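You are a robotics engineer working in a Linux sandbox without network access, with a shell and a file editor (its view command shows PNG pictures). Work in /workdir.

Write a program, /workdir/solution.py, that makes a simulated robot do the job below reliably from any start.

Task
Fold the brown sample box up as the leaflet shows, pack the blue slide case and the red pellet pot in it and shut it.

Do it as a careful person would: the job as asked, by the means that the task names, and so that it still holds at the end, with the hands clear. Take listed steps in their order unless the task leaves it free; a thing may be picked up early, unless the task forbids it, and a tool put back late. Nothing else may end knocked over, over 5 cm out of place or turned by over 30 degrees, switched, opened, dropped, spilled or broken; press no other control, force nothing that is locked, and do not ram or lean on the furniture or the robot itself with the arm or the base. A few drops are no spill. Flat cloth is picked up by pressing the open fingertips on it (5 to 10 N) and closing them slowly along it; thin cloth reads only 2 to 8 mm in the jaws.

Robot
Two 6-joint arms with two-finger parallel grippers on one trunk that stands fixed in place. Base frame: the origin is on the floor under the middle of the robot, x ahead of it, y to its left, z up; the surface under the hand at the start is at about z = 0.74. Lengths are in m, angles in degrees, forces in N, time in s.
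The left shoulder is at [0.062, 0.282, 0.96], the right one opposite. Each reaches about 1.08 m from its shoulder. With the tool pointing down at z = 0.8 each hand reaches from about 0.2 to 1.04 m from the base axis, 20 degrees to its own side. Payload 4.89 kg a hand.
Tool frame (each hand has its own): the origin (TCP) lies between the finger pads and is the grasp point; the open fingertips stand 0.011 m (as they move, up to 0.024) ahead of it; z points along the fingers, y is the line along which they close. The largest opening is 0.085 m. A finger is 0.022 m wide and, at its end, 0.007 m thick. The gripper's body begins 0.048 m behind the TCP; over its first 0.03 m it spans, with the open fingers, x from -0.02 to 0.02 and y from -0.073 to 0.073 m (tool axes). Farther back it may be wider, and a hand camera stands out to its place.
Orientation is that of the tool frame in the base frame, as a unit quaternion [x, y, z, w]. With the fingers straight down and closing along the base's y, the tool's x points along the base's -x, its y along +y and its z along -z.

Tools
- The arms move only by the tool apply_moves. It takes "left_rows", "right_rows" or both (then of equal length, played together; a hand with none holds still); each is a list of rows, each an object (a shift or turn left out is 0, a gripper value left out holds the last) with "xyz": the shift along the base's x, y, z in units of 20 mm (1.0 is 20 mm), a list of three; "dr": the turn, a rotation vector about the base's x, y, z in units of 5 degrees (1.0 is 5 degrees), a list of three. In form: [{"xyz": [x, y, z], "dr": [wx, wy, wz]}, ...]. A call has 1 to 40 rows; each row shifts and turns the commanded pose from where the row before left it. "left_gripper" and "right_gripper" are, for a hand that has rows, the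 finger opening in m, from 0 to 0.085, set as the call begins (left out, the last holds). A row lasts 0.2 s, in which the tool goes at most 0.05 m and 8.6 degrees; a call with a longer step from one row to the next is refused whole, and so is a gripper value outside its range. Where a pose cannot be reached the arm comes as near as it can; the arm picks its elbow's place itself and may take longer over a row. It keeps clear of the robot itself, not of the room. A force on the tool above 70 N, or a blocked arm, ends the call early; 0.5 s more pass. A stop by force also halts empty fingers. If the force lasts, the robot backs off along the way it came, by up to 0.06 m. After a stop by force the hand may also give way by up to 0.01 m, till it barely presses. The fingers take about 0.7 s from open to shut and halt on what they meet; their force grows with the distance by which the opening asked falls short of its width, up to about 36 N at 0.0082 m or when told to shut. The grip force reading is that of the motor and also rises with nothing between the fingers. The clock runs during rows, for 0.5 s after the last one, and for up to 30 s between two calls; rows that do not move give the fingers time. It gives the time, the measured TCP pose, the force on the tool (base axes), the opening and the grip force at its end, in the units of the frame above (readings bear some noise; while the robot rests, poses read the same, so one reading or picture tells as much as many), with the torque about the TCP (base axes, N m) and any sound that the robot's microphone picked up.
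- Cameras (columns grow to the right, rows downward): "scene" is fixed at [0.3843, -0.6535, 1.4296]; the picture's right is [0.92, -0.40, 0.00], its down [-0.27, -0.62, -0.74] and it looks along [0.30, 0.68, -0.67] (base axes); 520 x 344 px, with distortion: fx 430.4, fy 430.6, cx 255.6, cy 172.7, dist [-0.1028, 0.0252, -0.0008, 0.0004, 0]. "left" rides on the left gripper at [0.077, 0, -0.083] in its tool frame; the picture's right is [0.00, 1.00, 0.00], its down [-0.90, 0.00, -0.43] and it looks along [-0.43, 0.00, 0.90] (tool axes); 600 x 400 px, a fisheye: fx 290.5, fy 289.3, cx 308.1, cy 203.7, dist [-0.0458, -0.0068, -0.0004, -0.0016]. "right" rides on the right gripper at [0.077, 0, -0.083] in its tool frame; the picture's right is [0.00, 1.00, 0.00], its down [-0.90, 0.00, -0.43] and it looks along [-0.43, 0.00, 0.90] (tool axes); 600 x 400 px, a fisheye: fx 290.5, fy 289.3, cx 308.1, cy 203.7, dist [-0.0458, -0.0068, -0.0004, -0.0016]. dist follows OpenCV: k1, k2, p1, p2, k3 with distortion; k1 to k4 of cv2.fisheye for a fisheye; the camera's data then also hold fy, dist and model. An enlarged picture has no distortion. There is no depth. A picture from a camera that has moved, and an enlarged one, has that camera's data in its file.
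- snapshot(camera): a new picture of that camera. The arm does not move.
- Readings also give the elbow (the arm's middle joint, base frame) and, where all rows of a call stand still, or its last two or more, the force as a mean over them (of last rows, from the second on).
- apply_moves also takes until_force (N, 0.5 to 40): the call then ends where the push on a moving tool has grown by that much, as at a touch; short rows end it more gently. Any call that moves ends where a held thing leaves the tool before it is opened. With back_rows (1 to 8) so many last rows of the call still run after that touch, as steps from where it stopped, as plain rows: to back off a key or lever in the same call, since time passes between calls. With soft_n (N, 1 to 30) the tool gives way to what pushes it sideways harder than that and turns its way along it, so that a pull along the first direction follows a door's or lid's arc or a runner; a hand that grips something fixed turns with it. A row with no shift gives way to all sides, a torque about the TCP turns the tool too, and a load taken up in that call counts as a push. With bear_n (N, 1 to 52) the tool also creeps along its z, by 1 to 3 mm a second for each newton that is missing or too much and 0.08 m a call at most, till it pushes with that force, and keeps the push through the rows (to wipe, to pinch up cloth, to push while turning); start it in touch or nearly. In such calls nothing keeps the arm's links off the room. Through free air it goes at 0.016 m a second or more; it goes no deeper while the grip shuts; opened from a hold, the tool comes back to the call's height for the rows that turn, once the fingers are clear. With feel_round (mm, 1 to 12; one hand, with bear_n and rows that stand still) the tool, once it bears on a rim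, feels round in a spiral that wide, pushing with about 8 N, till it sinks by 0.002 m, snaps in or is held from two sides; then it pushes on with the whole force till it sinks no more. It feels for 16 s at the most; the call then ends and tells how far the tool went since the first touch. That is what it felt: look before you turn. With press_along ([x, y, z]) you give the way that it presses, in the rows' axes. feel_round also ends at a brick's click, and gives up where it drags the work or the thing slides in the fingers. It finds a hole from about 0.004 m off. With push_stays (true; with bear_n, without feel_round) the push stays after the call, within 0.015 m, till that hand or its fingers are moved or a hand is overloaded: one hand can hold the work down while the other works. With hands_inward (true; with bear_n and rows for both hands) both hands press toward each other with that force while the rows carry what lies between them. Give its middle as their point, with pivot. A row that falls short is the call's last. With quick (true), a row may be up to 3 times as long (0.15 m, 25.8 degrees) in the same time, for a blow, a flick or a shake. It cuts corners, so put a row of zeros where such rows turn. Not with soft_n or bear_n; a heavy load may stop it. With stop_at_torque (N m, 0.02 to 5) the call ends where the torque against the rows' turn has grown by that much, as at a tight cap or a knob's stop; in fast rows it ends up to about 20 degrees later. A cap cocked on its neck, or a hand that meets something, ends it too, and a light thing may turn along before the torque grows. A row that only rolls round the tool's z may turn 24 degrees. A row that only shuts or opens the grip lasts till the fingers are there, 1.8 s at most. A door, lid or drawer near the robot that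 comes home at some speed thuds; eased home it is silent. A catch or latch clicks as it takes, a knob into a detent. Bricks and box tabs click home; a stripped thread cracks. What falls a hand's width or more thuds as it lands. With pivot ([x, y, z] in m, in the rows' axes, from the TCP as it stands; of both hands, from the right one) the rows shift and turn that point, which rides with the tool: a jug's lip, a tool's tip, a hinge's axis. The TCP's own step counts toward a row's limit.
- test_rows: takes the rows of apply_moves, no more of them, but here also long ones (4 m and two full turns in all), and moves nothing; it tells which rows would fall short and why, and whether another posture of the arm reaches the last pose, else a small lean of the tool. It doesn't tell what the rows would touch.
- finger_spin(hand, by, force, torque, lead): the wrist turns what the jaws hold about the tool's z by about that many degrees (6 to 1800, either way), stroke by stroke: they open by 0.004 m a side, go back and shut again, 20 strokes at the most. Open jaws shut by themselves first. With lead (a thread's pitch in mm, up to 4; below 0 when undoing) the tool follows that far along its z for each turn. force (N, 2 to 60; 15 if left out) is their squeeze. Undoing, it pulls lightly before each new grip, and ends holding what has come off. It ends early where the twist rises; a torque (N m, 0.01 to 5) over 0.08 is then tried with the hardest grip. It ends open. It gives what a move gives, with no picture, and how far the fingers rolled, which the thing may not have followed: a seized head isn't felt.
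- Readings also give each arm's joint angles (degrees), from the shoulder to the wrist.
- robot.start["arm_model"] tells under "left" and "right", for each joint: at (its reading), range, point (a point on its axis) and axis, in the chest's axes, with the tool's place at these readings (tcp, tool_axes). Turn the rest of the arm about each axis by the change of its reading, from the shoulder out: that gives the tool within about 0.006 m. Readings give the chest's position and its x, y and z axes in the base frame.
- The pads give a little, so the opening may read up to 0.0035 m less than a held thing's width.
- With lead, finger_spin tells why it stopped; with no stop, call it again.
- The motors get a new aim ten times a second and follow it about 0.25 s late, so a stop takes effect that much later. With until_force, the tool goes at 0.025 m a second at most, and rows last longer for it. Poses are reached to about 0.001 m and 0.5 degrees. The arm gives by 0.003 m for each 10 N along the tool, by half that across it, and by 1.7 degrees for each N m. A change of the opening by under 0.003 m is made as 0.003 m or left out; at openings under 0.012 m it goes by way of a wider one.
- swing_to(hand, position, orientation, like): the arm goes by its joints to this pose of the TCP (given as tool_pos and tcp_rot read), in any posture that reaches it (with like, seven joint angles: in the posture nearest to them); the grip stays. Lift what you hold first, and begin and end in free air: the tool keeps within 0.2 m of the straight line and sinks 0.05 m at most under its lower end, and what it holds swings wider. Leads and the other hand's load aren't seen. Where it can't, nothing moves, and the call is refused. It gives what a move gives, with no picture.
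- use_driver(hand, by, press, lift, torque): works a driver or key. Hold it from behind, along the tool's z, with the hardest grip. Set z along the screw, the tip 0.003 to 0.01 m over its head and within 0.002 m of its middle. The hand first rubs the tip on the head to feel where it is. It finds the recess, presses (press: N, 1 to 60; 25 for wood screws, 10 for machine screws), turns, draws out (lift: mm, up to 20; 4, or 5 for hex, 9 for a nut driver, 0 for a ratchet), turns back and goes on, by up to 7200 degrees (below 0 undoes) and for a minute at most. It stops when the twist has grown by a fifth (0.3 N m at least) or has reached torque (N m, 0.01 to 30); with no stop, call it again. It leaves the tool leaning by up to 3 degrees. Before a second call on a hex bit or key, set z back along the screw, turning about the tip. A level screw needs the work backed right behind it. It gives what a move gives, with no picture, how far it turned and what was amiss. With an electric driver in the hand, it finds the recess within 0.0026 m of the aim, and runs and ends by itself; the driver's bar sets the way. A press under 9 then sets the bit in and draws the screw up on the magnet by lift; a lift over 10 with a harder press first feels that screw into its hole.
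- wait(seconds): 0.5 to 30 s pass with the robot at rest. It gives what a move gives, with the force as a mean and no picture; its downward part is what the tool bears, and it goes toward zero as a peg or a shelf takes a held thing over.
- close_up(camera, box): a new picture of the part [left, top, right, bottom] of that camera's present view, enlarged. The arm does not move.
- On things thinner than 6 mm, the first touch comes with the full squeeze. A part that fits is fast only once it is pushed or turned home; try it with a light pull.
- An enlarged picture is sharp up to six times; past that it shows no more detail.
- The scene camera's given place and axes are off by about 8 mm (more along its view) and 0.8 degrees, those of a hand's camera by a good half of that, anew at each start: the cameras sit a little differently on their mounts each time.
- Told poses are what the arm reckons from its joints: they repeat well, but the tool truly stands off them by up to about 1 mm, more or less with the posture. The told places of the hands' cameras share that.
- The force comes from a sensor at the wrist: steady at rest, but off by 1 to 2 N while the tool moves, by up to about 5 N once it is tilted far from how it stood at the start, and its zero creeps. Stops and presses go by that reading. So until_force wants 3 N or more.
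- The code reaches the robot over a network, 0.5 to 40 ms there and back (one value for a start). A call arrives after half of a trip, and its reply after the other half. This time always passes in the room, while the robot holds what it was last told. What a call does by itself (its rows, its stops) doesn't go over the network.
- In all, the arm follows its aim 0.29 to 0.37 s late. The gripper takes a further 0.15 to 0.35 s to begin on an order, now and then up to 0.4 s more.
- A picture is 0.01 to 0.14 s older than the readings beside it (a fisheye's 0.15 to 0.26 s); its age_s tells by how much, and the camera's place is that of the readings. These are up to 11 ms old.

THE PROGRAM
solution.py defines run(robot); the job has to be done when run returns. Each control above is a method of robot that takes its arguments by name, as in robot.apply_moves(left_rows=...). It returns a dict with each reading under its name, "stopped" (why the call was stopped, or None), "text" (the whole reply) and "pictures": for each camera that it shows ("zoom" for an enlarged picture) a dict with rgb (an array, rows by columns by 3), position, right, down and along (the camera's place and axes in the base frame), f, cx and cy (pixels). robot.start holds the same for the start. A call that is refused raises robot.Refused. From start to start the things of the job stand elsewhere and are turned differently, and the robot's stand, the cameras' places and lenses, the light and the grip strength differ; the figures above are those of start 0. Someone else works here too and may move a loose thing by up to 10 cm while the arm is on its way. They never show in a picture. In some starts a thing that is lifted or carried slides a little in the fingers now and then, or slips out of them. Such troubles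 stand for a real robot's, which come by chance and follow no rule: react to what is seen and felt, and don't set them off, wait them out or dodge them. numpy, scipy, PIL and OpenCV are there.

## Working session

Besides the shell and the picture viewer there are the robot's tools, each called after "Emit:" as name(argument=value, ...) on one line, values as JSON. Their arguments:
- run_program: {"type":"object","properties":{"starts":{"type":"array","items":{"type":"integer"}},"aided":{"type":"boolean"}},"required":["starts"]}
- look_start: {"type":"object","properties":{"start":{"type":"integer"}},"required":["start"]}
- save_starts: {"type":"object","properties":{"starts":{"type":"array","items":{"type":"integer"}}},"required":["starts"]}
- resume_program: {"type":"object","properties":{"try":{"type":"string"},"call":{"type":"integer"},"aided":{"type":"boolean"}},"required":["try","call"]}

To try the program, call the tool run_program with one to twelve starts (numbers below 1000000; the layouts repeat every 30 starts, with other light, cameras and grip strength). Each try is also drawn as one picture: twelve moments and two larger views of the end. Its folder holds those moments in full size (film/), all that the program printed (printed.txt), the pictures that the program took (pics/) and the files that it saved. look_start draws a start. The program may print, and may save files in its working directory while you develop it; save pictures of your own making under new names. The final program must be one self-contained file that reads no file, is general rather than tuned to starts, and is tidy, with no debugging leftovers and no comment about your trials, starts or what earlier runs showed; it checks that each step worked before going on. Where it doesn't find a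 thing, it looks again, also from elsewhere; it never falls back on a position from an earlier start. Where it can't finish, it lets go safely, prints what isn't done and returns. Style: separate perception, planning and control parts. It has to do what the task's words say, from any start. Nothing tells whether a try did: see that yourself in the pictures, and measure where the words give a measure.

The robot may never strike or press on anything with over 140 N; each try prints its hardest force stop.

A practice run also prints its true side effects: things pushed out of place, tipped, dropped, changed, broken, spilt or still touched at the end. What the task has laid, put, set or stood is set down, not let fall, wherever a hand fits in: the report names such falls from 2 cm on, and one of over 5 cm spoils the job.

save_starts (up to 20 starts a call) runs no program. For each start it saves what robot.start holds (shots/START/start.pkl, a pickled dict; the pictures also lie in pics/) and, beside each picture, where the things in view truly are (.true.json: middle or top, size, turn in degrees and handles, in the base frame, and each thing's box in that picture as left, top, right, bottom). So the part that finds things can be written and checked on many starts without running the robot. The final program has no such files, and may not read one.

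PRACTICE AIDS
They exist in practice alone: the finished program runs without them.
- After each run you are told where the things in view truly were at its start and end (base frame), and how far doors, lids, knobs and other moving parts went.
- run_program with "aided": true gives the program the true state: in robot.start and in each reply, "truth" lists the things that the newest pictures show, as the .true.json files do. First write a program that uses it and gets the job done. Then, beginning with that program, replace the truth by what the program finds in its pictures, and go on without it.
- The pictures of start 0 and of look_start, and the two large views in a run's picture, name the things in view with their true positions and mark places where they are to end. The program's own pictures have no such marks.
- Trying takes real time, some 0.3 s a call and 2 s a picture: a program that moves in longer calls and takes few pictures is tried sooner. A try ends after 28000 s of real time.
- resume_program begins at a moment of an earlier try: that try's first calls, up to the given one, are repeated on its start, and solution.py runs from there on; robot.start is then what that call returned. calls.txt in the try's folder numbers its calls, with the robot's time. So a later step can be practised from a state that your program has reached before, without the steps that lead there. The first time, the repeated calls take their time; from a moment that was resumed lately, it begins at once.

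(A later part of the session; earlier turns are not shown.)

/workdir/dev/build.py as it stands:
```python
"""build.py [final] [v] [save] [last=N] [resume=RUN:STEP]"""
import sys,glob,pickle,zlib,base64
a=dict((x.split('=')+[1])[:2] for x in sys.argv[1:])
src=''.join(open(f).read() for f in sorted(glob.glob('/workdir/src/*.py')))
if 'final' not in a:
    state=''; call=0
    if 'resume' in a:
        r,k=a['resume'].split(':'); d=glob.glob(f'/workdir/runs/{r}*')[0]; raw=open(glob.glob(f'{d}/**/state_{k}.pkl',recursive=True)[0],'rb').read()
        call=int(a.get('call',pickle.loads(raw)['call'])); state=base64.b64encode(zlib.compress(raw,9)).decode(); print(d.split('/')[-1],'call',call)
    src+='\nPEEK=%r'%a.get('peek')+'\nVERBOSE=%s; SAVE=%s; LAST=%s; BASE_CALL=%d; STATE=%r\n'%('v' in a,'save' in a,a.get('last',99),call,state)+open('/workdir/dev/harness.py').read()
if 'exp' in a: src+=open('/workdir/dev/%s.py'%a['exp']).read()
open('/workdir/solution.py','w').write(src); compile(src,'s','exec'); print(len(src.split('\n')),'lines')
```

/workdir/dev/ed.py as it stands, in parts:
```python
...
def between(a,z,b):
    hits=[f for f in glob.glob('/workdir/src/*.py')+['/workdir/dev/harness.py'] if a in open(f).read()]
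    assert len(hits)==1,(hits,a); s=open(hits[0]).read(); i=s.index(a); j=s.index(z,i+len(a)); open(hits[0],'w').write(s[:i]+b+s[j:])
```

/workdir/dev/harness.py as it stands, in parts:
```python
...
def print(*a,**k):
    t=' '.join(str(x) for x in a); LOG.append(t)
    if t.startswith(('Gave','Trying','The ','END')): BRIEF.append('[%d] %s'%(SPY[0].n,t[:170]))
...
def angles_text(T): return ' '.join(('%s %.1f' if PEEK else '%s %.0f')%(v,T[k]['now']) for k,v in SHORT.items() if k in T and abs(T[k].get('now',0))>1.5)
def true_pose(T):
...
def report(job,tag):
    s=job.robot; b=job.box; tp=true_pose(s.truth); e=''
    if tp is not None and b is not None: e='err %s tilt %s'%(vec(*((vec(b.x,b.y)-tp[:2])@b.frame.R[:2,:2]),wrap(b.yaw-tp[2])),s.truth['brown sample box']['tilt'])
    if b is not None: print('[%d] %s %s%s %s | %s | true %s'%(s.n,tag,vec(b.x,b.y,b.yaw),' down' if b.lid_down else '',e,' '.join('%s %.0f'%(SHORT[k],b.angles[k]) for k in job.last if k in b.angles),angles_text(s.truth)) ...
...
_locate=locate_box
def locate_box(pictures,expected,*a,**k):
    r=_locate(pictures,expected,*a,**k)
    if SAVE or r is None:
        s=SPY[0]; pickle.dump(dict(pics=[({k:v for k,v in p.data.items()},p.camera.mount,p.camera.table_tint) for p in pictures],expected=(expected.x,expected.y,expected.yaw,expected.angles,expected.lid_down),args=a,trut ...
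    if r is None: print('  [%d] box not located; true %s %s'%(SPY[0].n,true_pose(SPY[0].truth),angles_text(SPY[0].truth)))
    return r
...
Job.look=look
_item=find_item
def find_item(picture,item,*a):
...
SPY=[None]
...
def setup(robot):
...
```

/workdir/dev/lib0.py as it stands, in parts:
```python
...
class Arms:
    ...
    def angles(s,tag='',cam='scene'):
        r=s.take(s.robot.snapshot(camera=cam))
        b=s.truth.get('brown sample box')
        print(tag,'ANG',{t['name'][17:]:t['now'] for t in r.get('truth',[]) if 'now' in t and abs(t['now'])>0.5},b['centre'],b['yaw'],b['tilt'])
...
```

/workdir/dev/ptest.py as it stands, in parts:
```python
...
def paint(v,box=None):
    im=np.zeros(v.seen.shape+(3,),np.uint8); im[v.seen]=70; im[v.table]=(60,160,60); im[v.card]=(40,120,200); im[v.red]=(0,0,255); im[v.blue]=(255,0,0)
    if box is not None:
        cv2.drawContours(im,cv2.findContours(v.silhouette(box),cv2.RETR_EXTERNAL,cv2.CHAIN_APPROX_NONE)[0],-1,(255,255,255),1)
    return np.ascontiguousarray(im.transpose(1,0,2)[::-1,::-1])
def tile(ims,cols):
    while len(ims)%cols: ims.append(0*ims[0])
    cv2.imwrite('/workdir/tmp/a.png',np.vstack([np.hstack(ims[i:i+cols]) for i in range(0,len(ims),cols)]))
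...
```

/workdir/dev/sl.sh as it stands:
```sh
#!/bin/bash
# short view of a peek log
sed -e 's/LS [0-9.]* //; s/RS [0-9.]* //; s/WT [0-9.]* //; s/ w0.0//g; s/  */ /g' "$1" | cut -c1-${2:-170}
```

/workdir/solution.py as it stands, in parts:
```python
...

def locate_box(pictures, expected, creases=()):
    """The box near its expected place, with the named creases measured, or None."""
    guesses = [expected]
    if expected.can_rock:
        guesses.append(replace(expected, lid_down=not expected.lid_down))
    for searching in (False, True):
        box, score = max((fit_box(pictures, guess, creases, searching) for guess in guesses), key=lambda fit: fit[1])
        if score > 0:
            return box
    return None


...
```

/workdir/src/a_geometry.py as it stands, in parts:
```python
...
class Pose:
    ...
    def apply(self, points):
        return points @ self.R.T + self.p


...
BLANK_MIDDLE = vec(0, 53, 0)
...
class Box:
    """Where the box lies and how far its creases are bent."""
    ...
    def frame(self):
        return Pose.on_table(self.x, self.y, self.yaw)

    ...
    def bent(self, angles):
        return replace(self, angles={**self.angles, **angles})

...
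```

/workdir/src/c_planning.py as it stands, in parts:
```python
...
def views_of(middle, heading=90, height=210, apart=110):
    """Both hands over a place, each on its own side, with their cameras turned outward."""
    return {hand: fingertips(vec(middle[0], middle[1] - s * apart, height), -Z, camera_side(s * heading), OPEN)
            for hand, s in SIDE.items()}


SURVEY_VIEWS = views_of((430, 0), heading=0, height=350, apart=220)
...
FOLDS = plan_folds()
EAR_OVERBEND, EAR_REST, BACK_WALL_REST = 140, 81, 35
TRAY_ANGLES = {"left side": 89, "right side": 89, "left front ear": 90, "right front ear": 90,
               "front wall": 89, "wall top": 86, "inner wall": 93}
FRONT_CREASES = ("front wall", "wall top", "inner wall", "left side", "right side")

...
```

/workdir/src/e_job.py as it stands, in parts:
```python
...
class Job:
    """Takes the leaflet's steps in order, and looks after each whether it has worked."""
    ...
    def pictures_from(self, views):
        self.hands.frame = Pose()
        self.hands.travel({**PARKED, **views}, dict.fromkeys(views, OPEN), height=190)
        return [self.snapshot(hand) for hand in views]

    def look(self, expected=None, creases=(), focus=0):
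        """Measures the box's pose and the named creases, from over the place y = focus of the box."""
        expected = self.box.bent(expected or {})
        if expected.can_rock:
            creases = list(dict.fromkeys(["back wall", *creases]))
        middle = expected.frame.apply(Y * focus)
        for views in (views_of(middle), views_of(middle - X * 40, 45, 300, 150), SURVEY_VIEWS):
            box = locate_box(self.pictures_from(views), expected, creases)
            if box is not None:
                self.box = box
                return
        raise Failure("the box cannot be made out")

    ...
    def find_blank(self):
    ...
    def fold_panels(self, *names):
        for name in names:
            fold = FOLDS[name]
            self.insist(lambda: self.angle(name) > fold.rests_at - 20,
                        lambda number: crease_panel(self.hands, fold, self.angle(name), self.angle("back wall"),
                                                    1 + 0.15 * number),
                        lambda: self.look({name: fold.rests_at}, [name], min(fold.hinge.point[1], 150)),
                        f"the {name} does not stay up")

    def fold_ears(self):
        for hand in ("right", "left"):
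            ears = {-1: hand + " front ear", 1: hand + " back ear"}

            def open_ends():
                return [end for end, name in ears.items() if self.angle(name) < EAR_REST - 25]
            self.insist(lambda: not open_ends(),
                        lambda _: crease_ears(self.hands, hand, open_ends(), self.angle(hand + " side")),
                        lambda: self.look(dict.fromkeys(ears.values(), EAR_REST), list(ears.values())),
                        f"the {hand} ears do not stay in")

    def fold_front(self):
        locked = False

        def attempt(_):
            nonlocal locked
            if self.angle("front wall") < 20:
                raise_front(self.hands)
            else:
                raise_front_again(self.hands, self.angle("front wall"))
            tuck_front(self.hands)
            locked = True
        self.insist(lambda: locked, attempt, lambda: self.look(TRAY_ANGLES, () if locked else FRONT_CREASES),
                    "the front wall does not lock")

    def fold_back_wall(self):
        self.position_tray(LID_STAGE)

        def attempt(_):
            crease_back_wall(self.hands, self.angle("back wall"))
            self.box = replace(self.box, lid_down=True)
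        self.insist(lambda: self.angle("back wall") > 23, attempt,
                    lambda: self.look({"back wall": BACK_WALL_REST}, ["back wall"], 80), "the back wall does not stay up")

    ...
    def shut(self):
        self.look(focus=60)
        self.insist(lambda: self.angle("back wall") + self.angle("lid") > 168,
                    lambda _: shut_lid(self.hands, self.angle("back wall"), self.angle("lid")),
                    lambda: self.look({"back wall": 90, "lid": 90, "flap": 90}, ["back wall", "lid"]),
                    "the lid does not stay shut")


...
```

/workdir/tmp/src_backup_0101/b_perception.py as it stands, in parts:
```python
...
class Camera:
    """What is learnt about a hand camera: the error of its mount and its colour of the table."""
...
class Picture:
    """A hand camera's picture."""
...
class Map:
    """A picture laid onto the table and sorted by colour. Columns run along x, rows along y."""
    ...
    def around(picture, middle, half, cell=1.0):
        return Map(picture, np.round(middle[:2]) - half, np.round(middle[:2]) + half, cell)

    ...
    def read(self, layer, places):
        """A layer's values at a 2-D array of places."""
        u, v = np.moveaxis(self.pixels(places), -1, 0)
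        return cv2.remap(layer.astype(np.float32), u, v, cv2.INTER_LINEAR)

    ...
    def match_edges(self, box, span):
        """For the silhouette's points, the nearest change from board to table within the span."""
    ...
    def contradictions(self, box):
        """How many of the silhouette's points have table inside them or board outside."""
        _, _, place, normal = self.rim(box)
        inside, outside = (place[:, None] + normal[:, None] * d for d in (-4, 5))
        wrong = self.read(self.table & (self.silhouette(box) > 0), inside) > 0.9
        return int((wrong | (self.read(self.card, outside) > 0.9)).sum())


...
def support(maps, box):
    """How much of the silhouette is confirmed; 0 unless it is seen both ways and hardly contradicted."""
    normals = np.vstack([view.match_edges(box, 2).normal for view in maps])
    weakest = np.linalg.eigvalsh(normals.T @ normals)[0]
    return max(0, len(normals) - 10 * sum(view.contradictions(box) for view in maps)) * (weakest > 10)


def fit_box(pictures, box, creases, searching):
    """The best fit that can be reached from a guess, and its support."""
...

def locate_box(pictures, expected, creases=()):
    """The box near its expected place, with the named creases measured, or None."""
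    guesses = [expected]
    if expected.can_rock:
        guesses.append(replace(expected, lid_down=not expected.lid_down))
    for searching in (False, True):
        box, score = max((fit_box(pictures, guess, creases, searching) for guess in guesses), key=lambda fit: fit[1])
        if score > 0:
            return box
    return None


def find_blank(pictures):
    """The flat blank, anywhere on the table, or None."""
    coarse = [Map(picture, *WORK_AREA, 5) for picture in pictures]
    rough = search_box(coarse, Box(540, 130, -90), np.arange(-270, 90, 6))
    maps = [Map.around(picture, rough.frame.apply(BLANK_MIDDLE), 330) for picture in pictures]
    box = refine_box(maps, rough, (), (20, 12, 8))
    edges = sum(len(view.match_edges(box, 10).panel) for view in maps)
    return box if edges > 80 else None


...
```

Emit:
resume_program(try="052_start16", call=241, aided=true)

```text
start 16: the program ran to its end; ended at 560 s after 47 calls; force stops 0; side effects: none; picture: runs/057_start16/film.png
truly, at the start (base frame, m): brown sample box middle [0.541, 0.204, 0.742], turned -152.0 degrees; blue slide case middle [0.638, -0.095, 0.753], turned 30.0 degrees; brown sample box inside top [0.542, 0.203, 0.743], turned -152.0 degrees; red pellet pot middle [0.671, -0.162, 0.753], turned 16.0 degrees; brown sample box left front ear middle [0.598, 0.336, 0.742], turned to -0.0 degrees (shut 90.0, open 0.0); grey sample tray middle [0.655, -0.131, 0.744], turned 26.0 degrees; brown sample box right lid wing middle [0.532, 0.005, 0.742], turned to 0.0 degrees (shut 90.0, open 0.0); brown sample box lid flap middle [0.658, -0.013, 0.741], turned to 0.0 degrees (shut 90.0, open 0.0); brown sample box inner wall middle [0.477, 0.323, 0.742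], turned to 0.0 degrees (shut 90.0, open 0.0); brown sample box left side middle [0.64, 0.257, 0.742], turned to -0.0 degrees (shut 90.0, open 0.0); brown sample box wall top middle [0.488, 0.302, 0.742], turned to 0.0 degrees (shut 90.0, open 0.0); brown sample box front wall middle [0.5, 0.281, 0.742], turned to -0.0 degrees (shut 90.0, open 0.0); brown sample box lid middle [0.621, 0.055, 0.742], turned to -0.0 degrees (shut 90.0, open 0.0); brown sample box right back ear middle [0.483, 0.075, 0.742], turned to 0.0 degrees (shut 90.0, open 0.0); brown sample box left back ear middle [0.681, 0.181, 0.742], turned to 0.0 degrees (shut 90.0, open 0.0); brown sample box back wall middle [0.582, 0.127, 0.742], turned to 0.0 degrees (shut 90.0, open 0.0)
truly, at the end (base frame, m): brown sample box middle [0.521, 0.089, 0.741], turned 0.0 degrees; blue slide case middle [0.638, -0.095, 0.753], turned 30.0 degrees; brown sample box inside top [0.521, 0.09, 0.743], turned 0.0 degrees; red pellet pot middle [0.671, -0.162, 0.753], turned 16.0 degrees; brown sample box lid middle [0.521, 0.096, 0.781], turned to 93.8 degrees (shut 90.0, open 0.0); brown sample box back wall middle [0.521, 0.156, 0.762], turned to 87.4 degrees (shut 90.0, open 0.0); brown sample box right back ear middle [0.589, 0.152, 0.762], turned to 89.8 degrees (shut 90.0, open 0.0); brown sample box left back ear middle [0.452, 0.152, 0.762], turned to 89.8 degrees (shut 90.0, open 0.0); brown sample box wall top middle [0.52, 0.025, 0.783], turned to 89.9 degrees (shut 90.0, open 0.0); brown sample box right lid wing middle [0.608, 0.093, 0.766], turned to 87.2 degrees (shut 90.0, open 0.0); brown sample box left lid wing middle [0.433, 0.094, 0.766], turned to 87.2 degrees (shut 90.0, open 0.0);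 brown sample box lid flap middle [0.52, 0.033, 0.764], turned to 85.8 degrees (shut 90.0, open 0.0); brown sample box right side middle [0.612, 0.088, 0.762], turned to 89.2 degrees (shut 90.0, open 0.0); brown sample box left side middle [0.429, 0.089, 0.762], turned to 89.2 degrees (shut 90.0, open 0.0); brown sample box inner wall middle [0.52, 0.029, 0.762], turned to 89.2 degrees (shut 90.0, open 0.0); brown sample box front wall middle [0.52, 0.022, 0.762], turned to 89.3 degrees (shut 90.0, open 0.0)
truly, parts that move: brown sample box left front ear turns from 90 (shut) to 0 (open) degrees: -0 at the start, -0 to -0 on the way, -0 at the end; brown sample box right lid wing turns from 90 (shut) to 0 (open) degrees: 0 at the start, 0 to 87.2 on the way, 87.2 at the end; brown sample box lid flap turns from 90 (shut) to 0 (open) degrees: 0 at the start, 0 to 104.7 on the way, 85.8 at the end; brown sample box inner wall turns from 90 (shut) to 0 (open) degrees: 0 at the start, 0 to 89.3 on the way, 89.2 at the end; brown sample box left side turns from 90 (shut) to 0 (open) degrees: -0 at the start, -0 to 89.2 on the way, 89.2 at the end; brown sample box wall top turns from 90 (shut) to 0 (open) degrees: 0 at the start, 0 to 89.9 on the way, 89.9 at the end; brown sample box front wall turns from 90 (shut) to 0 (open) degrees: -0 at the start, -0 to 89.5 on the way, 89.3 at the end; brown sample box lid turns from 90 (shut) to 0 (open) degrees: -0 at the start, -0 to 93.8 on the way, 93.8 at the end
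tucked BW 90.0 LID 80.1 FLAP 95.6 LW 87.0 RW 86.9
172 [1.  1.6 1.3] BW 89.6 LID 81.0 FLAP 95.0 LW 87.0 RW 86.9
   free [ 1.2  0.6 -0.3] BW 85.4 LID 81.2 FLAP 90.2 LW 87.0 RW 86.8
175 [0.5 1.3 0.5] BW 86.3 LID 87.6 FLAP 89.6 LW 87.0 RW 87.0
   free [ 0.7  0.7 -0.5] BW 86.3 LID 87.6 FLAP 89.6 LW 87.0 RW 87.0
178 [1.  1.2 0.2] BW 86.6 LID 90.6 FLAP 88.0 LW 87.1 RW 87.1
   free [ 0.9  0.6 -0.9] BW 86.6 LID 90.6 FLAP 88.0 LW 87.1 RW 87.1
180 [0.2 1.2 1. ] BW 86.9 LID 92.5 FLAP 86.8 LW 87.1 RW 87.1
   free [ 1.   0.7 -0.8] BW 86.8 LID 92.5 FLAP 86.7 LW 87.1 RW 87.1
183 [-0.2  1.7  3. ] BW 87.4 LID 93.7 FLAP 85.8 LW 87.2 RW 87.2
   free [ 0.8  0.7 -0.4] BW 87.4 LID 93.8 FLAP 85.8 LW 87.2 RW 87.2
```

```bash
cd /workdir && python3 - <<'E'
import sys; sys.path.insert(0,'dev'); from ed import *
between('def locate_box(','def find_blank(pictures)','''def locate_box(pictures, outcomes, creases):
    """The box, fitted from the first of the expected outcomes that the pictures bear out, or None."""
    for searching, expected in product((False, True), outcomes):
        guesses, measured = [expected], creases
        if expected.can_rock:
            guesses.append(replace(expected, lid_down=not expected.lid_down))
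            measured = list(dict.fromkeys(["back wall", *creases]))
        box, score = max((fit_box(pictures, guess, measured, searching) for guess in guesses), key=lambda fit: fit[1])
        if score > 0:
            return box
    return None


''')
between('    def look(self, expected=None','            if box is not None:','''    def look(self, *outcomes, creases=(), focus=0):
        """Measures the box's pose and the named creases, from over the place y = focus of the box.

        Each outcome gives angles to which the last action may have bent creases."""
        expected = [self.box.bent(angles) for angles in outcomes] or [self.box]
        middle = self.box.frame.apply(Y * focus)
        for views in (views_of(middle), views_of(middle - X * 40, 45, 300, 150), SURVEY_VIEWS):
            box = locate_box(self.pictures_from(views), expected, creases)
''')
sub('''self.look({name: fold.rests_at}, [name], min(fold.hinge.point[1], 150))''','''self.look({name: fold.rests_at}, creases=[name], focus=min(fold.hinge.point[1], 150))''')
sub('''self.look(dict.fromkeys(ears.values(), EAR_REST), list(ears.values()))''','''self.look(dict.fromkeys(ears.values(), EAR_REST), creases=list(ears.values()))''')
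sub('''self.look(TRAY_ANGLES, () if locked else FRONT_CREASES)''','''self.look(TRAY_ANGLES, creases=() if locked else FRONT_CREASES)''')
sub('''self.look({"back wall": BACK_WALL_REST}, ["back wall"], 80), "the back wall does not stay up")''','''self.look({"back wall": BACK_WALL_REST}, focus=80), "the back wall does not stay up")''')
sub('''self.look({"back wall": 90, "lid": 90, "flap": 90}, ["back wall", "lid"])''','''self.look(LID_SHUT, LID_SPRUNG, LID_OPEN, creases=["back wall", "lid"])''')
sub('''FRONT_CREASES = (''','''LID_SHUT = {"back wall": 88, "lid": 92, "flap": 87}
LID_SPRUNG = {"back wall": 48, "lid": 45, "flap": FOLDS["flap"].rests_at}
LID_OPEN = {"back wall": BACK_WALL_REST, "lid": 0, "flap": FOLDS["flap"].rests_at}
FRONT_CREASES = (''')
between('def locate_box(pictures,expected','_item=find_item','''def locate_box(pictures,outcomes,*a,**k):
    r=_locate(pictures,outcomes,*a,**k); expected=outcomes[0]
    if SAVE or r is None:
        s=SPY[0]; pickle.dump(dict(pics=[({k:v for k,v in p.data.items()},p.camera.mount,p.camera.table_tint) for p in pictures],expected=(expected.x,expected.y,expected.yaw,expected.angles,expected.lid_down),args=a,truth=dict(s.truth)),open('look_%03d.pkl'%s.n,'wb'))
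    if r is None: print('  [%d] box not located; true %s %s'%(SPY[0].n,true_pose(SPY[0].truth),angles_text(SPY[0].truth)))
    return r
_look=Job.look
def look(self,*a,creases=(),**k):
    self.robot.truth={}; self.last=list(dict.fromkeys(['back wall',*creases])); r=_look(self,*a,creases=creases,**k); report(self,'look'); return r
Job.look=look
''')
E
cat > dev/x1.py <<'E'

def run_(robot):
    job,hands=setup(robot)
    job.look(LID_SHUT, LID_SPRUNG, LID_OPEN, creases=["back wall", "lid"])
    job.look=lambda *a,**k: Job.look(job,*a,**k) if a else None
    try: job.shut()
    except Failure as f: print('Gave up',f)
    print('END',angles_text(job.robot.truth))
E
python3 dev/build.py v peek=right resume=048_start16:10 call=291 exp=x1
```

```text
048_start16 call 291
1609 linesTraceback (most recent call last):
  File "<stdin>", line 2, in <module>
  File "/workdir/dev/ed.py", line 7, in between
    assert len(hits)==1,(hits,a); s=open(hits[0]).read(); i=s.index(a); j=s.index(z,i+len(a)); open(hits[0],'w').write(s[:i]+b+s[j:])
           ^^^^^^^^^^^^
AssertionError: (['/workdir/src/b_perception.py', '/workdir/dev/harness.py'], 'def locate_box(')
```

Emit:
resume_program(try="048_start16", call=291, aided=true)

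```text
start 16: the program crashed; ended at 565 s after 0 calls; force stops 0; side effects: sample box lid is still touched; picture: runs/058_start16/film.png
truly, at the start (base frame, m): brown sample box middle [0.541, 0.204, 0.742], turned -152.0 degrees; blue slide case middle [0.638, -0.095, 0.753], turned 30.0 degrees; brown sample box inside top [0.542, 0.203, 0.743], turned -152.0 degrees; red pellet pot middle [0.671, -0.162, 0.753], turned 16.0 degrees; brown sample box left front ear middle [0.598, 0.336, 0.742], turned to -0.0 degrees (shut 90.0, open 0.0); grey sample tray middle [0.655, -0.131, 0.744], turned 26.0 degrees; brown sample box right lid wing middle [0.532, 0.005, 0.742], turned to 0.0 degrees (shut 90.0, open 0.0); brown sample box lid flap middle [0.658, -0.013, 0.741], turned to 0.0 degrees (shut 90.0, open 0.0); brown sample box inner wall middle [0.477, 0.323, 0.742], turned to 0.0 degrees (shut 90.0, open 0.0); brown sample box left side middle [0.64, 0.257, 0.742], turned to -0.0 degrees (shut 90.0, open 0.0); brown sample box wall top middle [0.488, 0.302, 0.742], turned to 0.0 degrees (shut 90.0, open 0.0); brown sample box front wall middle [0.5, 0.281, 0.742], turned to -0.0 degrees (shut 90.0, open 0.0); brown sample box lid middle [0.621, 0.055, 0.742], turned to -0.0 degrees (shut 90.0, open 0.0); brown sample box right back ear middle [0.483, 0.075, 0.742], turned to 0.0 degrees (shut 90.0, open 0.0); brown sample box left back ear middle [0.681, 0.181, 0.742], turned to 0.0 degrees (shut 90.0, open 0.0); brown sample box back wall middle [0.582, 0.127, 0.742], turned to 0.0 degrees (shut 90.0, open 0.0)
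truly, at the end (base frame, m): brown sample box middle [0.522, 0.098, 0.741], turned 0.0 degrees; blue slide case middle [0.557, 0.098, 0.752], turned 90.0 degrees; red pellet pot middle [0.491, 0.098, 0.752], turned 16.0 degrees; brown sample box lid flap middle [0.522, 0.058, 0.84], turned to 78.2 degrees (shut 90.0, open 0.0); brown sample box lid middle [0.522, 0.12, 0.817], turned to 65.3 degrees (shut 90.0, open 0.0); brown sample box wall top middle [0.522, 0.034, 0.783], turned to 89.7 degrees (shut 90.0, open 0.0); brown sample box left lid wing middle [0.434, 0.11, 0.805], turned to 87.1 degrees (shut 90.0, open 0.0); brown sample box right lid wing middle [0.61, 0.109, 0.805], turned to 86.2 degrees (shut 90.0, open 0.0); brown sample box front wall middle [0.522, 0.031, 0.762], turned to 89.2 degrees (shut 90.0, open 0.0); brown sample box back wall middle [0.522, 0.168, 0.762], turned to 80.5 degrees (shut 90.0, open 0.0); brown sample box left side middle [0.43, 0.098, 0.762], turned to 89.0 degrees (shut 90.0, open 0.0); brown sample box left back ear middle [0.453, 0.162, 0.762], turned to 88.7 degrees (shut 90.0, open 0.0); brown sample box right side middle [0.614, 0.098, 0.762], turned to 89.0 degrees (shut 90.0, open 0.0); brown sample box right back ear middle [0.59, 0.161, 0.762], turned to 88.7 degrees (shut 90.0, open 0.0); grey sample tray middle [0.656, -0.131, 0.744], turned 26.0 degrees; yellow lens cloth middle [0.73, -0.382, 0.762], its own corners [[0.696, -0.302, 0.741], [0.686, -0.374, 0.758], [0.746, -0.515, 0.741], [0.699, -0.399, 0.768]], 18% lying open
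truly, parts that move: brown sample box left front ear turns from 90 (shut) to 0 (open) degrees: -0 at the start, -0 to -0 on the way, -0 at the end; brown sample box right lid wing turns from 90 (shut) to 0 (open) degrees: 0 at the start, 0 to 86.2 on the way, 86.2 at the end; brown sample box lid flap turns from 90 (shut) to 0 (open) degrees: 0 at the start, 0 to 90.1 on the way, 78.2 at the end; brown sample box inner wall turns from 90 (shut) to 0 (open) degrees: 0 at the start, 0 to 0 on the way, 0 at the end; brown sample box left side turns from 90 (shut) to 0 (open) degrees: -0 at the start, -0 to 89 on the way, 89 at the end; brown sample box wall top turns from 90 (shut) to 0 (open) degrees: 0 at the start, 0 to 89.7 on the way, 89.7 at the end; brown sample box front wall turns from 90 (shut) to 0 (open) degrees: -0 at the start, -0 to 89.2 on the way, 89.2 at the end; brown sample box lid turns from 90 (shut) to 0 (open) degrees: -0 at the start, -0 to 90.3 on the way, 65.3 at the end

Traceback (most recent call last):
  File "solution.py", line 1578, in run
    try: run_(robot)
         ~~~~^^^^^^^
  File "solution.py", line 1604, in run_
    job.look(LID_SHUT, LID_SPRUNG, LID_OPEN, creases=["back wall", "lid"])
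             ^^^^^^^^
NameError: name 'LID_SHUT' is not defined
```

```bash
cd /workdir && dev/sl.sh $(ls -d runs/* | tail -1)/log.txt | tail -50
```

```text
(no output)
```

```bash
cd /workdir && python3 - <<'E'
import sys; sys.path.insert(0,'dev'); from ed import *
between('def locate_box(pictures, expected','def find_blank(pictures)','''def locate_box(pictures, outcomes, creases):
    """The box, fitted from the first of the expected outcomes that the pictures bear out, or None."""
    for searching, expected in product((False, True), outcomes):
        guesses, measured = [expected], creases
        if expected.can_rock:
            guesses.append(replace(expected, lid_down=not expected.lid_down))
            measured = list(dict.fromkeys(["back wall", *creases]))
        box, score = max((fit_box(pictures, guess, measured, searching) for guess in guesses), key=lambda fit: fit[1])
        if score > 0:
            return box
    return None


''')
between('    def look(self, expected=None','            if box is not None:','''    def look(self, *outcomes, creases=(), focus=0):
        """Measures the box's pose and the named creases, from over the place y = focus of the box.

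        Each outcome gives angles to which the last action may have bent creases."""
        expected = [self.box.bent(angles) for angles in outcomes] or [self.box]
        middle = self.box.frame.apply(Y * focus)
        for views in (views_of(middle), views_of(middle - X * 40, 45, 300, 150), SURVEY_VIEWS):
            box = locate_box(self.pictures_from(views), expected, creases)
''')
sub('''self.look({name: fold.rests_at}, [name], min(fold.hinge.point[1], 150))''','''self.look({name: fold.rests_at}, creases=[name], focus=min(fold.hinge.point[1], 150))''')
sub('''self.look(dict.fromkeys(ears.values(), EAR_REST), list(ears.values()))''','''self.look(dict.fromkeys(ears.values(), EAR_REST), creases=list(ears.values()))''')
sub('''self.look(TRAY_ANGLES, () if locked else FRONT_CREASES)''','''self.look(TRAY_ANGLES, creases=() if locked else FRONT_CREASES)''')
sub('''self.look({"back wall": BACK_WALL_REST}, ["back wall"], 80), "the back wall does not stay up")''','''self.look({"back wall": BACK_WALL_REST}, focus=80), "the back wall does not stay up")''')
sub('''self.look({"back wall": 90, "lid": 90, "flap": 90}, ["back wall", "lid"])''','''self.look(LID_SHUT, LID_SPRUNG, LID_OPEN, creases=["back wall", "lid"])''')
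sub('''FRONT_CREASES = (''','''LID_SHUT = {"back wall": 88, "lid": 92, "flap": 87}
LID_SPRUNG = {"back wall": 48, "lid": 45, "flap": FOLDS["flap"].rests_at}
LID_OPEN = {"back wall": BACK_WALL_REST, "lid": 0, "flap": FOLDS["flap"].rests_at}
FRONT_CREASES = (''')
between('def locate_box(pictures,expected','_item=find_item','''def locate_box(pictures,outcomes,*a,**k):
    r=_locate(pictures,outcomes,*a,**k); expected=outcomes[0]
    if SAVE or r is None:
        s=SPY[0]; pickle.dump(dict(pics=[({k:v for k,v in p.data.items()},p.camera.mount,p.camera.table_tint) for p in pictures],expected=(expected.x,expected.y,expected.yaw,expected.angles,expected.lid_down),args=a,truth=dict(s.truth)),open('look_%03d.pkl'%s.n,'wb'))
    if r is None: print('  [%d] box not located; true %s %s'%(SPY[0].n,true_pose(SPY[0].truth),angles_text(SPY[0].truth)))
    return r
_look=Job.look
def look(self,*a,creases=(),**k):
    self.robot.truth={}; self.last=list(dict.fromkeys(['back wall',*creases])); r=_look(self,*a,creases=creases,**k); report(self,'look'); return r
Job.look=look
''')
E
python3 dev/build.py v peek=right resume=048_start16:10 call=291 exp=x1 && grep -c LID_SHUT solution.py; python3 -m pyflakes solution.py 2>/dev/null | head
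```

```text
048_start16 call 291
1613 lines
3
```

Emit:
resume_program(try="048_start16", call=291, aided=true)

```text
start 16: the program ran to its end; ended at 614 s after 41 calls; force stops 0; side effects: none; picture: runs/059_start16/film.png
truly, at the start (base frame, m): brown sample box middle [0.541, 0.204, 0.742], turned -152.0 degrees; blue slide case middle [0.638, -0.095, 0.753], turned 30.0 degrees; brown sample box inside top [0.542, 0.203, 0.743], turned -152.0 degrees; red pellet pot middle [0.671, -0.162, 0.753], turned 16.0 degrees; brown sample box left front ear middle [0.598, 0.336, 0.742], turned to -0.0 degrees (shut 90.0, open 0.0); grey sample tray middle [0.655, -0.131, 0.744], turned 26.0 degrees; brown sample box right lid wing middle [0.532, 0.005, 0.742], turned to 0.0 degrees (shut 90.0, open 0.0); brown sample box lid flap middle [0.658, -0.013, 0.741], turned to 0.0 degrees (shut 90.0, open 0.0); brown sample box inner wall middle [0.477, 0.323, 0.742], turned to 0.0 degrees (shut 90.0, open 0.0); brown sample box left side middle [0.64, 0.257, 0.742], turned to -0.0 degrees (shut 90.0, open 0.0); brown sample box wall top middle [0.488, 0.302, 0.742], turned to 0.0 degrees (shut 90.0, open 0.0); brown sample box front wall middle [0.5, 0.281, 0.742], turned to -0.0 degrees (shut 90.0, open 0.0); brown sample box lid middle [0.621, 0.055, 0.742], turned to -0.0 degrees (shut 90.0, open 0.0); brown sample box right back ear middle [0.483, 0.075, 0.742], turned to 0.0 degrees (shut 90.0, open 0.0); brown sample box left back ear middle [0.681, 0.181, 0.742], turned to 0.0 degrees (shut 90.0, open 0.0); brown sample box back wall middle [0.582, 0.127, 0.742], turned to 0.0 degrees (shut 90.0, open 0.0)
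truly, at the end (base frame, m): brown sample box inside top [0.522, 0.097, 0.743], turned 0.0 degrees; brown sample box wall top middle [0.522, 0.031, 0.783], turned to 89.7 degrees (shut 90.0, open 0.0); brown sample box back wall middle [0.522, 0.162, 0.762], turned to 88.9 degrees (shut 90.0, open 0.0); brown sample box front wall middle [0.522, 0.028, 0.762], turned to 89.3 degrees (shut 90.0, open 0.0); brown sample box inner wall middle [0.522, 0.035, 0.762], turned to 89.3 degrees (shut 90.0, open 0.0); brown sample box lid middle [0.522, 0.101, 0.781], turned to 92.5 degrees (shut 90.0, open 0.0); brown sample box left side middle [0.43, 0.095, 0.762], turned to 89.2 degrees (shut 90.0, open 0.0); brown sample box right side middle [0.614, 0.095, 0.762], turned to 89.2 degrees (shut 90.0, open 0.0); grey sample tray middle [0.656, -0.131, 0.744], turned 26.0 degrees
truly, parts that move: brown sample box left front ear turns from 90 (shut) to 0 (open) degrees: -0 at the start, -0 to -0 on the way, -0 at the end; brown sample box right lid wing turns from 90 (shut) to 0 (open) degrees: 0 at the start, 0 to 86.7 on the way, 86.7 at the end; brown sample box lid flap turns from 90 (shut) to 0 (open) degrees: 0 at the start, 0 to 101.9 on the way, 87.4 at the end; brown sample box inner wall turns from 90 (shut) to 0 (open) degrees: 0 at the start, 0 to 89.3 on the way, 89.3 at the end; brown sample box left side turns from 90 (shut) to 0 (open) degrees: -0 at the start, -0 to 89.2 on the way, 89.2 at the end; brown sample box wall top turns from 90 (shut) to 0 (open) degrees: 0 at the start, 0 to 89.7 on the way, 89.7 at the end; brown sample box front wall turns from 90 (shut) to 0 (open) degrees: -0 at the start, -0 to 89.4 on the way, 89.3 at the end; brown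 sample box lid turns from 90 (shut) to 0 (open) degrees: -0 at the start, -0 to 92.5 on the way, 92.5 at the end
[332] END LS 89.2 RS 89.2 FW 89.3 BW 88.9 LID 92.5 IW 89.3 WT 89.7
```

```bash
cd /workdir && dev/sl.sh $(ls -d runs/* | tail -1)/log.txt | tail -50
```

```text
 [294] box not located; true [521.8 97.8 0. ] FW 89.2 BW 50.3 LID 47.1 FLAP 78.2 LW 87.1 RW 81.3 LBE 85.8 RBE 85.7
[297] look [520.5 96.6 -0.1] err [-1.3 -1.2 -0.1] tilt 0 | BW 49 LID 48 | true FW 89.2 BW 50.3 LID 47.1 FLAP 78.2 LW 87.1 RW 81.3 IW 89.3 LBE 85.8 RBE 85.7
 [299] l [ -0.7 130. 67.3] e[-0.7 -0.4 0.3] F[ 2. 1.5 -0.9] r [ 0.6 -56.8 69.2] e[0.6 0.1 0.2] F[-0.6 -0.1 -0.1] 
 FW 89.2 BW 50.3 LID 47.1 FLAP 78.2 LW 87.1 RW 81.3 IW 89.3 LBE 85.8 RBE 85.7 [1.5 1.4 1. ] 0.0 t0
 [301] l [ 0.2 130.8 44.8] e[0.1 0.3 0.1] F[ 1.4 1.7 -0.9] r [ -0.3 -57.3 55. ] e[-0.4 -0.3 -0.1] F[-0.6 -0.2 -0.1] 
 FW 89.2 BW 50.3 LID 47.1 FLAP 78.2 LW 87.1 RW 81.3 IW 89.3 LBE 85.8 RBE 85.7 [1.5 1.4 1. ] 0.0 t0
 [303] l [ 0.2 130.8 44.9] e[0. 0. 0.1] F[ 1.6 1.8 -1. ] r [ 0.6 -56.6 47.3] e[0.6 0.4 1.2] F[0.1 0.6 1.9] 
 FW 89.2 BW 50.3 LID 47.1 FLAP 78.2 LW 87.1 RW 81.2 IW 89.3 LBE 85.8 RBE 85.7 [1.5 1.4 1. ] 0.0 t0
 [305] l [ -0. 130.8 45. ] e[-0.2 -0. 0.2] F[ 1.4 1.4 -1. ] r [ 0.6 -56.4 46. ] e[0.7 0.5 5.5] F[-2.4 0.1 12.5] 
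 FW 89.3 BW 50.3 LID 47.1 FLAP 78.2 LW 87.1 RW 81.2 IW 89.3 LBE 85.8 RBE 85.7 [1.5 1.4 1. ] 0.0 t0
 [307] l [ -0. 130.8 45. ] e[-0.2 -0. 0.2] F[ 1.7 1.4 -1.2] r [ 0.7 -56.5 45.6] e[0.7 0.4 7.2] F[-3.5 -0. 17. ] 
 FW 89.3 BW 50.3 LID 47.1 FLAP 78.2 LW 87.1 RW 81.2 IW 89.3 LBE 85.8 RBE 85.7 [1.5 1.4 1. ] 0.0 t0
 [309] l [-0.1 51.7 56.3] e[-0.2 0.4 0.2] F[ 1.6 2.5 -0.3] r [ 0.7 -56.5 45.6] e[0.8 0.4 7.2] F[-3. 0.2 16.7] 
 FW 89.3 BW 89.9 LID 56.6 FLAP 78.2 LW 87.1 RW 86.2 IW 89.3 LBE 89.5 RBE 89.5 [1.5 1.4 1. ] 0.0 t0
 [311] l [-0.3 56.1 68.5] e[-0.4 0.3 0.4] F[ 1.2 1.8 -0.4] w85.1 r [ 0.7 -56.5 45.6] e[0.8 0.4 7.2] F[-3.2 -0. 16.9] 
 FW 89.3 BW 84.2 LID 61.3 FLAP 78.1 LW 87.1 RW 86.2 IW 89.3 LBE 89.0 RBE 89.0 [1.5 1.4 1. ] 0.0 t0
 [313] l [ 0.3 35.8 61. ] e[0.3 0.6 0.7] F[ 1.8 4.3 -1.9] w85.1 r [ 0.7 -56.6 45.6] e[0.8 0.3 7.2] F[-3. -0.3 17. ] 
 FW 89.4 BW 87.5 LID 59.8 FLAP 78.1 LW 87.1 RW 86.3 IW 89.3 LBE 89.3 RBE 89.3 [1.5 1.4 2. ] 0.0 t0
 [315] l [ 0.5 35.4 60.9] e[0.5 0.2 0.6] F[ 1.5 2.4 -1.2] w85.1 r [ 0.3 -98.4 64.4] e[ 0.3 -0. 0.2] F[-1.1 0.7 -0.6] 
 FW 89.3 BW 85.4 LID 61.9 FLAP 78.1 LW 87.1 RW 86.3 IW 89.3 LBE 89.1 RBE 89.1 [ 1.5 -0.6 1. ] 0.0 t0
 [317] l [ 0.6 30.2 51.3] e[ 0.6 0.5 -0.2] F[ 1.4 1.9 -0.1] w85.1 r [ 0.2 -98.1 64.3] e[0.2 0.3 0.1] F[-1. 0.2 -0.6] 
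 FW 89.3 LID 75.9 FLAP 78.1 LW 87.1 IW 89.3 LBE 89.1 [ 1.5 -2.6 1. ] 0.0 t0
 [319] l [ 0.7 30.5 51.2] e[ 0.7 0.7 -0.3] F[ 1.6 2.7 -0.9] w85.1 r [ 0.5 -53.8 54.3] e[ 0.5 -0.9 0.1] F[-0.9 -2. 0.2] 
 FW 89.3 LID 77.9 FLAP 101.9 LW 87.1 IW 89.3 LBE 89.1 [ 1.5 -0.6 1. ] 0.0 t0
 [321] l [ 0. 27.8 46.2] e[-0. 0.2 0.6] F[1.7 2.2 0.7] w85.1 r [ 0.3 -58.3 53.7] e[ 0.3 0.1 -0.5] F[-0.9 0.1 -0.3] 
 FW 89.3 LID 84.0 FLAP 90.8 LW 87.1 IW 89.3 [ 1.5 -1.6 1. ] 0.0 t0
 [323] l [-0.3 27.8 45.8] e[-0.3 0.2 0.2] F[0.7 2. 0.6] w85.1 r [ -0.1 -133.4 89.3] e[-0.1 -0. 0. ] F[-1.2 0.4 -0.7] 
 FW 89.2 LID 84.4 FLAP 90.7 LW 87.1 IW 89.3 [ 1.5 -1.6 1. ] 0.0 t0
 [325] l [ 0.7 25.9 38.9] e[ 0.6 -0.3 1.6] F[0.9 0.8 2.8] w85.8 r [ -0.1 -133.3 89.1] e[ 0. 0.1 -0.1] F[-1.2 0.5 -0.7] 
 FW 89.3 LID 92.5 FLAP 87.4 LW 87.2 IW 89.3 [ 1.5 -1.6 1. ] 0.0 t0
 [327] l [ 0.8 29. 45. ] e[ 0.7 -0.2 -0. ] F[ 0.8 0.7 -0.7] w85.1 r [ -0.1 -133.2 89.1] e[ 0. 0.2 -0.1] F[-1.2 0.6 -0.7] 
 FW 89.3 LID 92.5 FLAP 87.4 LW 87.2 IW 89.3 [ 1.5 -1.6 1. ] 0.0 t0
 [329] l [ 0.1 33.5 104.8] e[-0. 0.1 -0.1] F[ 0.9 -0.3 -0.4] w85.1 r [ -0.2 -133.1 89.1] e[-0.1 0.3 -0.1] F[-1.2 0.6 -0.9] 
 FW 89.3 LID 92.5 FLAP 87.4 LW 87.2 IW 89.3 [ 1.5 -1.6 1. ] 0.0 t0
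[332] look [521.4 93.7 -0.3] | BW 87 LID 91 | true FW 89.3 BW 88.9 LID 92.5 IW 89.3 WT 89.7
END FW 89.3 BW 88.9 LID 92.5 IW 89.3 WT 89.7
```

```bash
cd /workdir && cat dev/ptest.py | head -40; ls runs/059_start16/*.pkl
```

```text
import sys,json,glob,pickle,time
exec(open('/workdir/src/a_geometry.py').read()+open('/workdir/src/b_perception.py').read())
np.set_printoptions(precision=1,suppress=True,linewidth=200)
def truth(n):
    T={}
    for f in glob.glob(f'/workdir/shots/{n}/pics/*.true.json'):
        for t in json.load(open(f))['things']: T[t['name']]=t
    return T
def paint(v,box=None):
    im=np.zeros(v.seen.shape+(3,),np.uint8); im[v.seen]=70; im[v.table]=(60,160,60); im[v.card]=(40,120,200); im[v.red]=(0,0,255); im[v.blue]=(255,0,0)
    if box is not None:
        cv2.drawContours(im,cv2.findContours(v.silhouette(box),cv2.RETR_EXTERNAL,cv2.CHAIN_APPROX_NONE)[0],-1,(255,255,255),1)
    return np.ascontiguousarray(im.transpose(1,0,2)[::-1,::-1])
def tile(ims,cols):
    while len(ims)%cols: ims.append(0*ims[0])
    cv2.imwrite('/workdir/tmp/a.png',np.vstack([np.hstack(ims[i:i+cols]) for i in range(0,len(ims),cols)]))
if __name__=='__main__':
  ims=[]
  for n in range(20):
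    s=pickle.load(open(f'/workdir/shots/{n}/start.pkl','rb')); T=truth(n); t0=time.time()
    P=[Picture(Camera(),s['pictures'][h]) for h in HANDS]
    for p in P: learn_table_tint(p)
    b=find_blank(P); t1=time.time(); tb=T['brown sample box']
    if b is None: print(n,'none'); continue
    c=calibrate(P,b); t2=time.time()
    room=Room(P,c or b)
    o=[]
    for it in ITEMS:
        f=[find_item(p,it,(250,-550),(850,300)) for p in P]; t=T[it.name]
        o+=[None if g is None else np.round(np.r_[g[:2]-np.array(t['centre'][:2])*1e3,wrap(2*(g[2]-t['yaw']))/2]).astype(int).tolist() for g in f]
    print(n,vec(b.x-tb['centre'][0]*1e3,b.y-tb['centre'][1]*1e3,wrap(b.yaw-tb['yaw'])),c and vec(c.x-tb['centre'][0]*1e3,c.y-tb['centre'][1]*1e3,wrap(c.yaw-tb['yaw'])),'%.1f %.1f'%(t1-t0,t2-t1),room.edge,o)
    im=paint(Map(P[0],*WORK_AREA,5),c or b); im2=paint(Map(P[1],*WORK_AREA,5)); im2[(room.distance<0).T[::-1,::-1]]//=3; im2[(np.abs(room.distance-5)<3).T[::-1,::-1]]=255
    ims+=[im,im2]
  tile(ims,6)
runs/059_start16/look_294.pkl
```

```bash
cd /workdir && cat > dev/lk.py <<'E'
import sys; sys.argv+=['']; 
exec(open('/workdir/dev/ptest.py').read().split("if __name__")[0]); exec(open('/workdir/src/c_planning.py').read())
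def load(f):
    d=pickle.load(open(f,'rb')); P=[]
    for data,m,t in d['pics']:
        c=Camera(); c.mount=m; c.table_tint=t; P.append(Picture(c,data))
    return d,P,Box(*d['expected'])
def show(P,boxes,half=230):
    ims=[]
    for b in boxes:
        for p in P:
            v=Map.around(p,b.frame.apply(BLANK_MIDDLE),half); im=paint(v,b)
            ims.append(im)
    ims+=[cv2.resize(p.data['rgb'][:,100:500,::-1],(2*half,2*half)) for p in P]
    tile(ims,2 if len(ims)<=4 else 3)
E
python3 - <<'E'
exec(open('/workdir/dev/lk.py').read())
d,P,e=load('runs/059_start16/look_294.pkl')
g=e.bent(LID_SPRUNG); b,s=fit_box(P,g,['back wall','lid'],False); print(b,s)
maps=[Map.around(p,b.frame.apply(BLANK_MIDDLE),330) for p in P]
print([(len(v.match_edges(b,2).normal),v.contradictions(b)) for v in maps])
t=Box(521.8,97.8,0,{**e.angles,'back wall':50.3,'lid':47.1,'flap':78}); print(support(maps,t),[(len(v.match_edges(t,2).normal),v.contradictions(t)) for v in maps])
show(P,[b,t])
E
```

```text
Box(x=np.float64(520.8689126224581), y=np.float64(97.601933673123), yaw=np.float64(-0.28931793531496236), angles={'left side': 89, 'right side': 89, 'right front ear': 90, 'right back ear': np.float64(82.45684998797567), 'left front ear': 90, 'left back ear': np.float64(81.1518518213986), 'front wall': 89, 'wall top': 86, 'inner wall': 93, 'back wall': np.float64(51.160290768947135), 'left wing': np.float64(87.63421000256298), 'right wing': np.float64(78.01611549171079), 'flap': 64, 'lid': np.float64(46.62069948879494)}, lid_down=False) 0
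[(129, 26), (145, 4)]
180 [(92, 4), (158, 3)]
```

View /workdir/tmp/a.png

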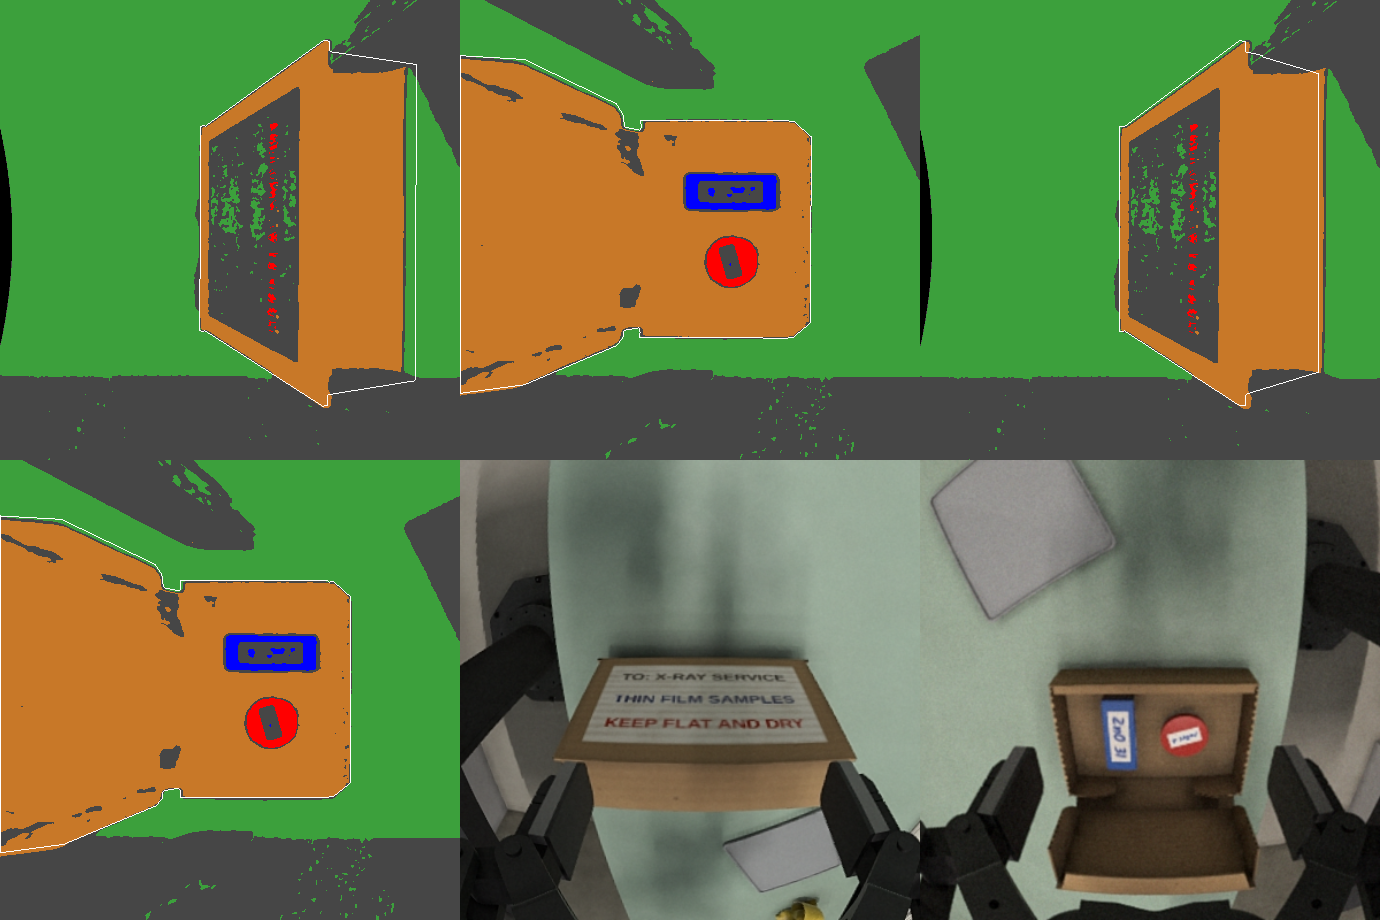

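```bash
cd /workdir && python3 - <<'E'
import sys; sys.path.insert(0,'dev'); from ed import *
sub('''LID_OPEN, creases=["back wall", "lid"])''','''LID_OPEN, creases=list(LID_SHUT))''')
E
python3 - <<'E'
exec(open('/workdir/dev/lk.py').read())
d,P,e=load('runs/059_start16/look_294.pkl')
t=time.time(); print(locate_box(P,[e.bent(a) for a in (LID_SHUT,LID_SPRUNG,LID_OPEN)],list(LID_SHUT)),time.time()-t)
for f in sorted(glob.glob('runs/048_start1[2347]/look_*.pkl')):
    d,P,e=load(f)
    if e.angles.get('lid')==90:
        b=locate_box(P,[e.bent(a) for a in (LID_SHUT,LID_SPRUNG,LID_OPEN)],list(LID_SHUT)); print(f,[round(b.angles[k]) for k in LID_SHUT])
E
python3 dev/build.py v save
```

```text
Box(x=np.float64(520.8822603309613), y=np.float64(97.69750225904369), yaw=np.float64(-0.3447383633205618), angles={'left side': 89, 'right side': 89, 'right front ear': 90, 'right back ear': np.float64(82.45684998797567), 'left front ear': 90, 'left back ear': np.float64(81.1518518213986), 'front wall': 89, 'wall top': 86, 'inner wall': 93, 'back wall': np.float64(51.34559918594217), 'left wing': np.float64(87.63421000256298), 'right wing': np.float64(78.01611549171079), 'flap': np.float64(76.21271544172372), 'lid': np.float64(46.44318190164258)}, lid_down=False) 0.9449179172515869
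runs/048_start12/look_332.pkl [90, 90, 87]
runs/048_start13/look_294.pkl [90, 89, 87]
runs/048_start14/look_284.pkl [90, 90, 87]
runs/048_start17/look_314.pkl [90, 93, 87]
1605 lines
```

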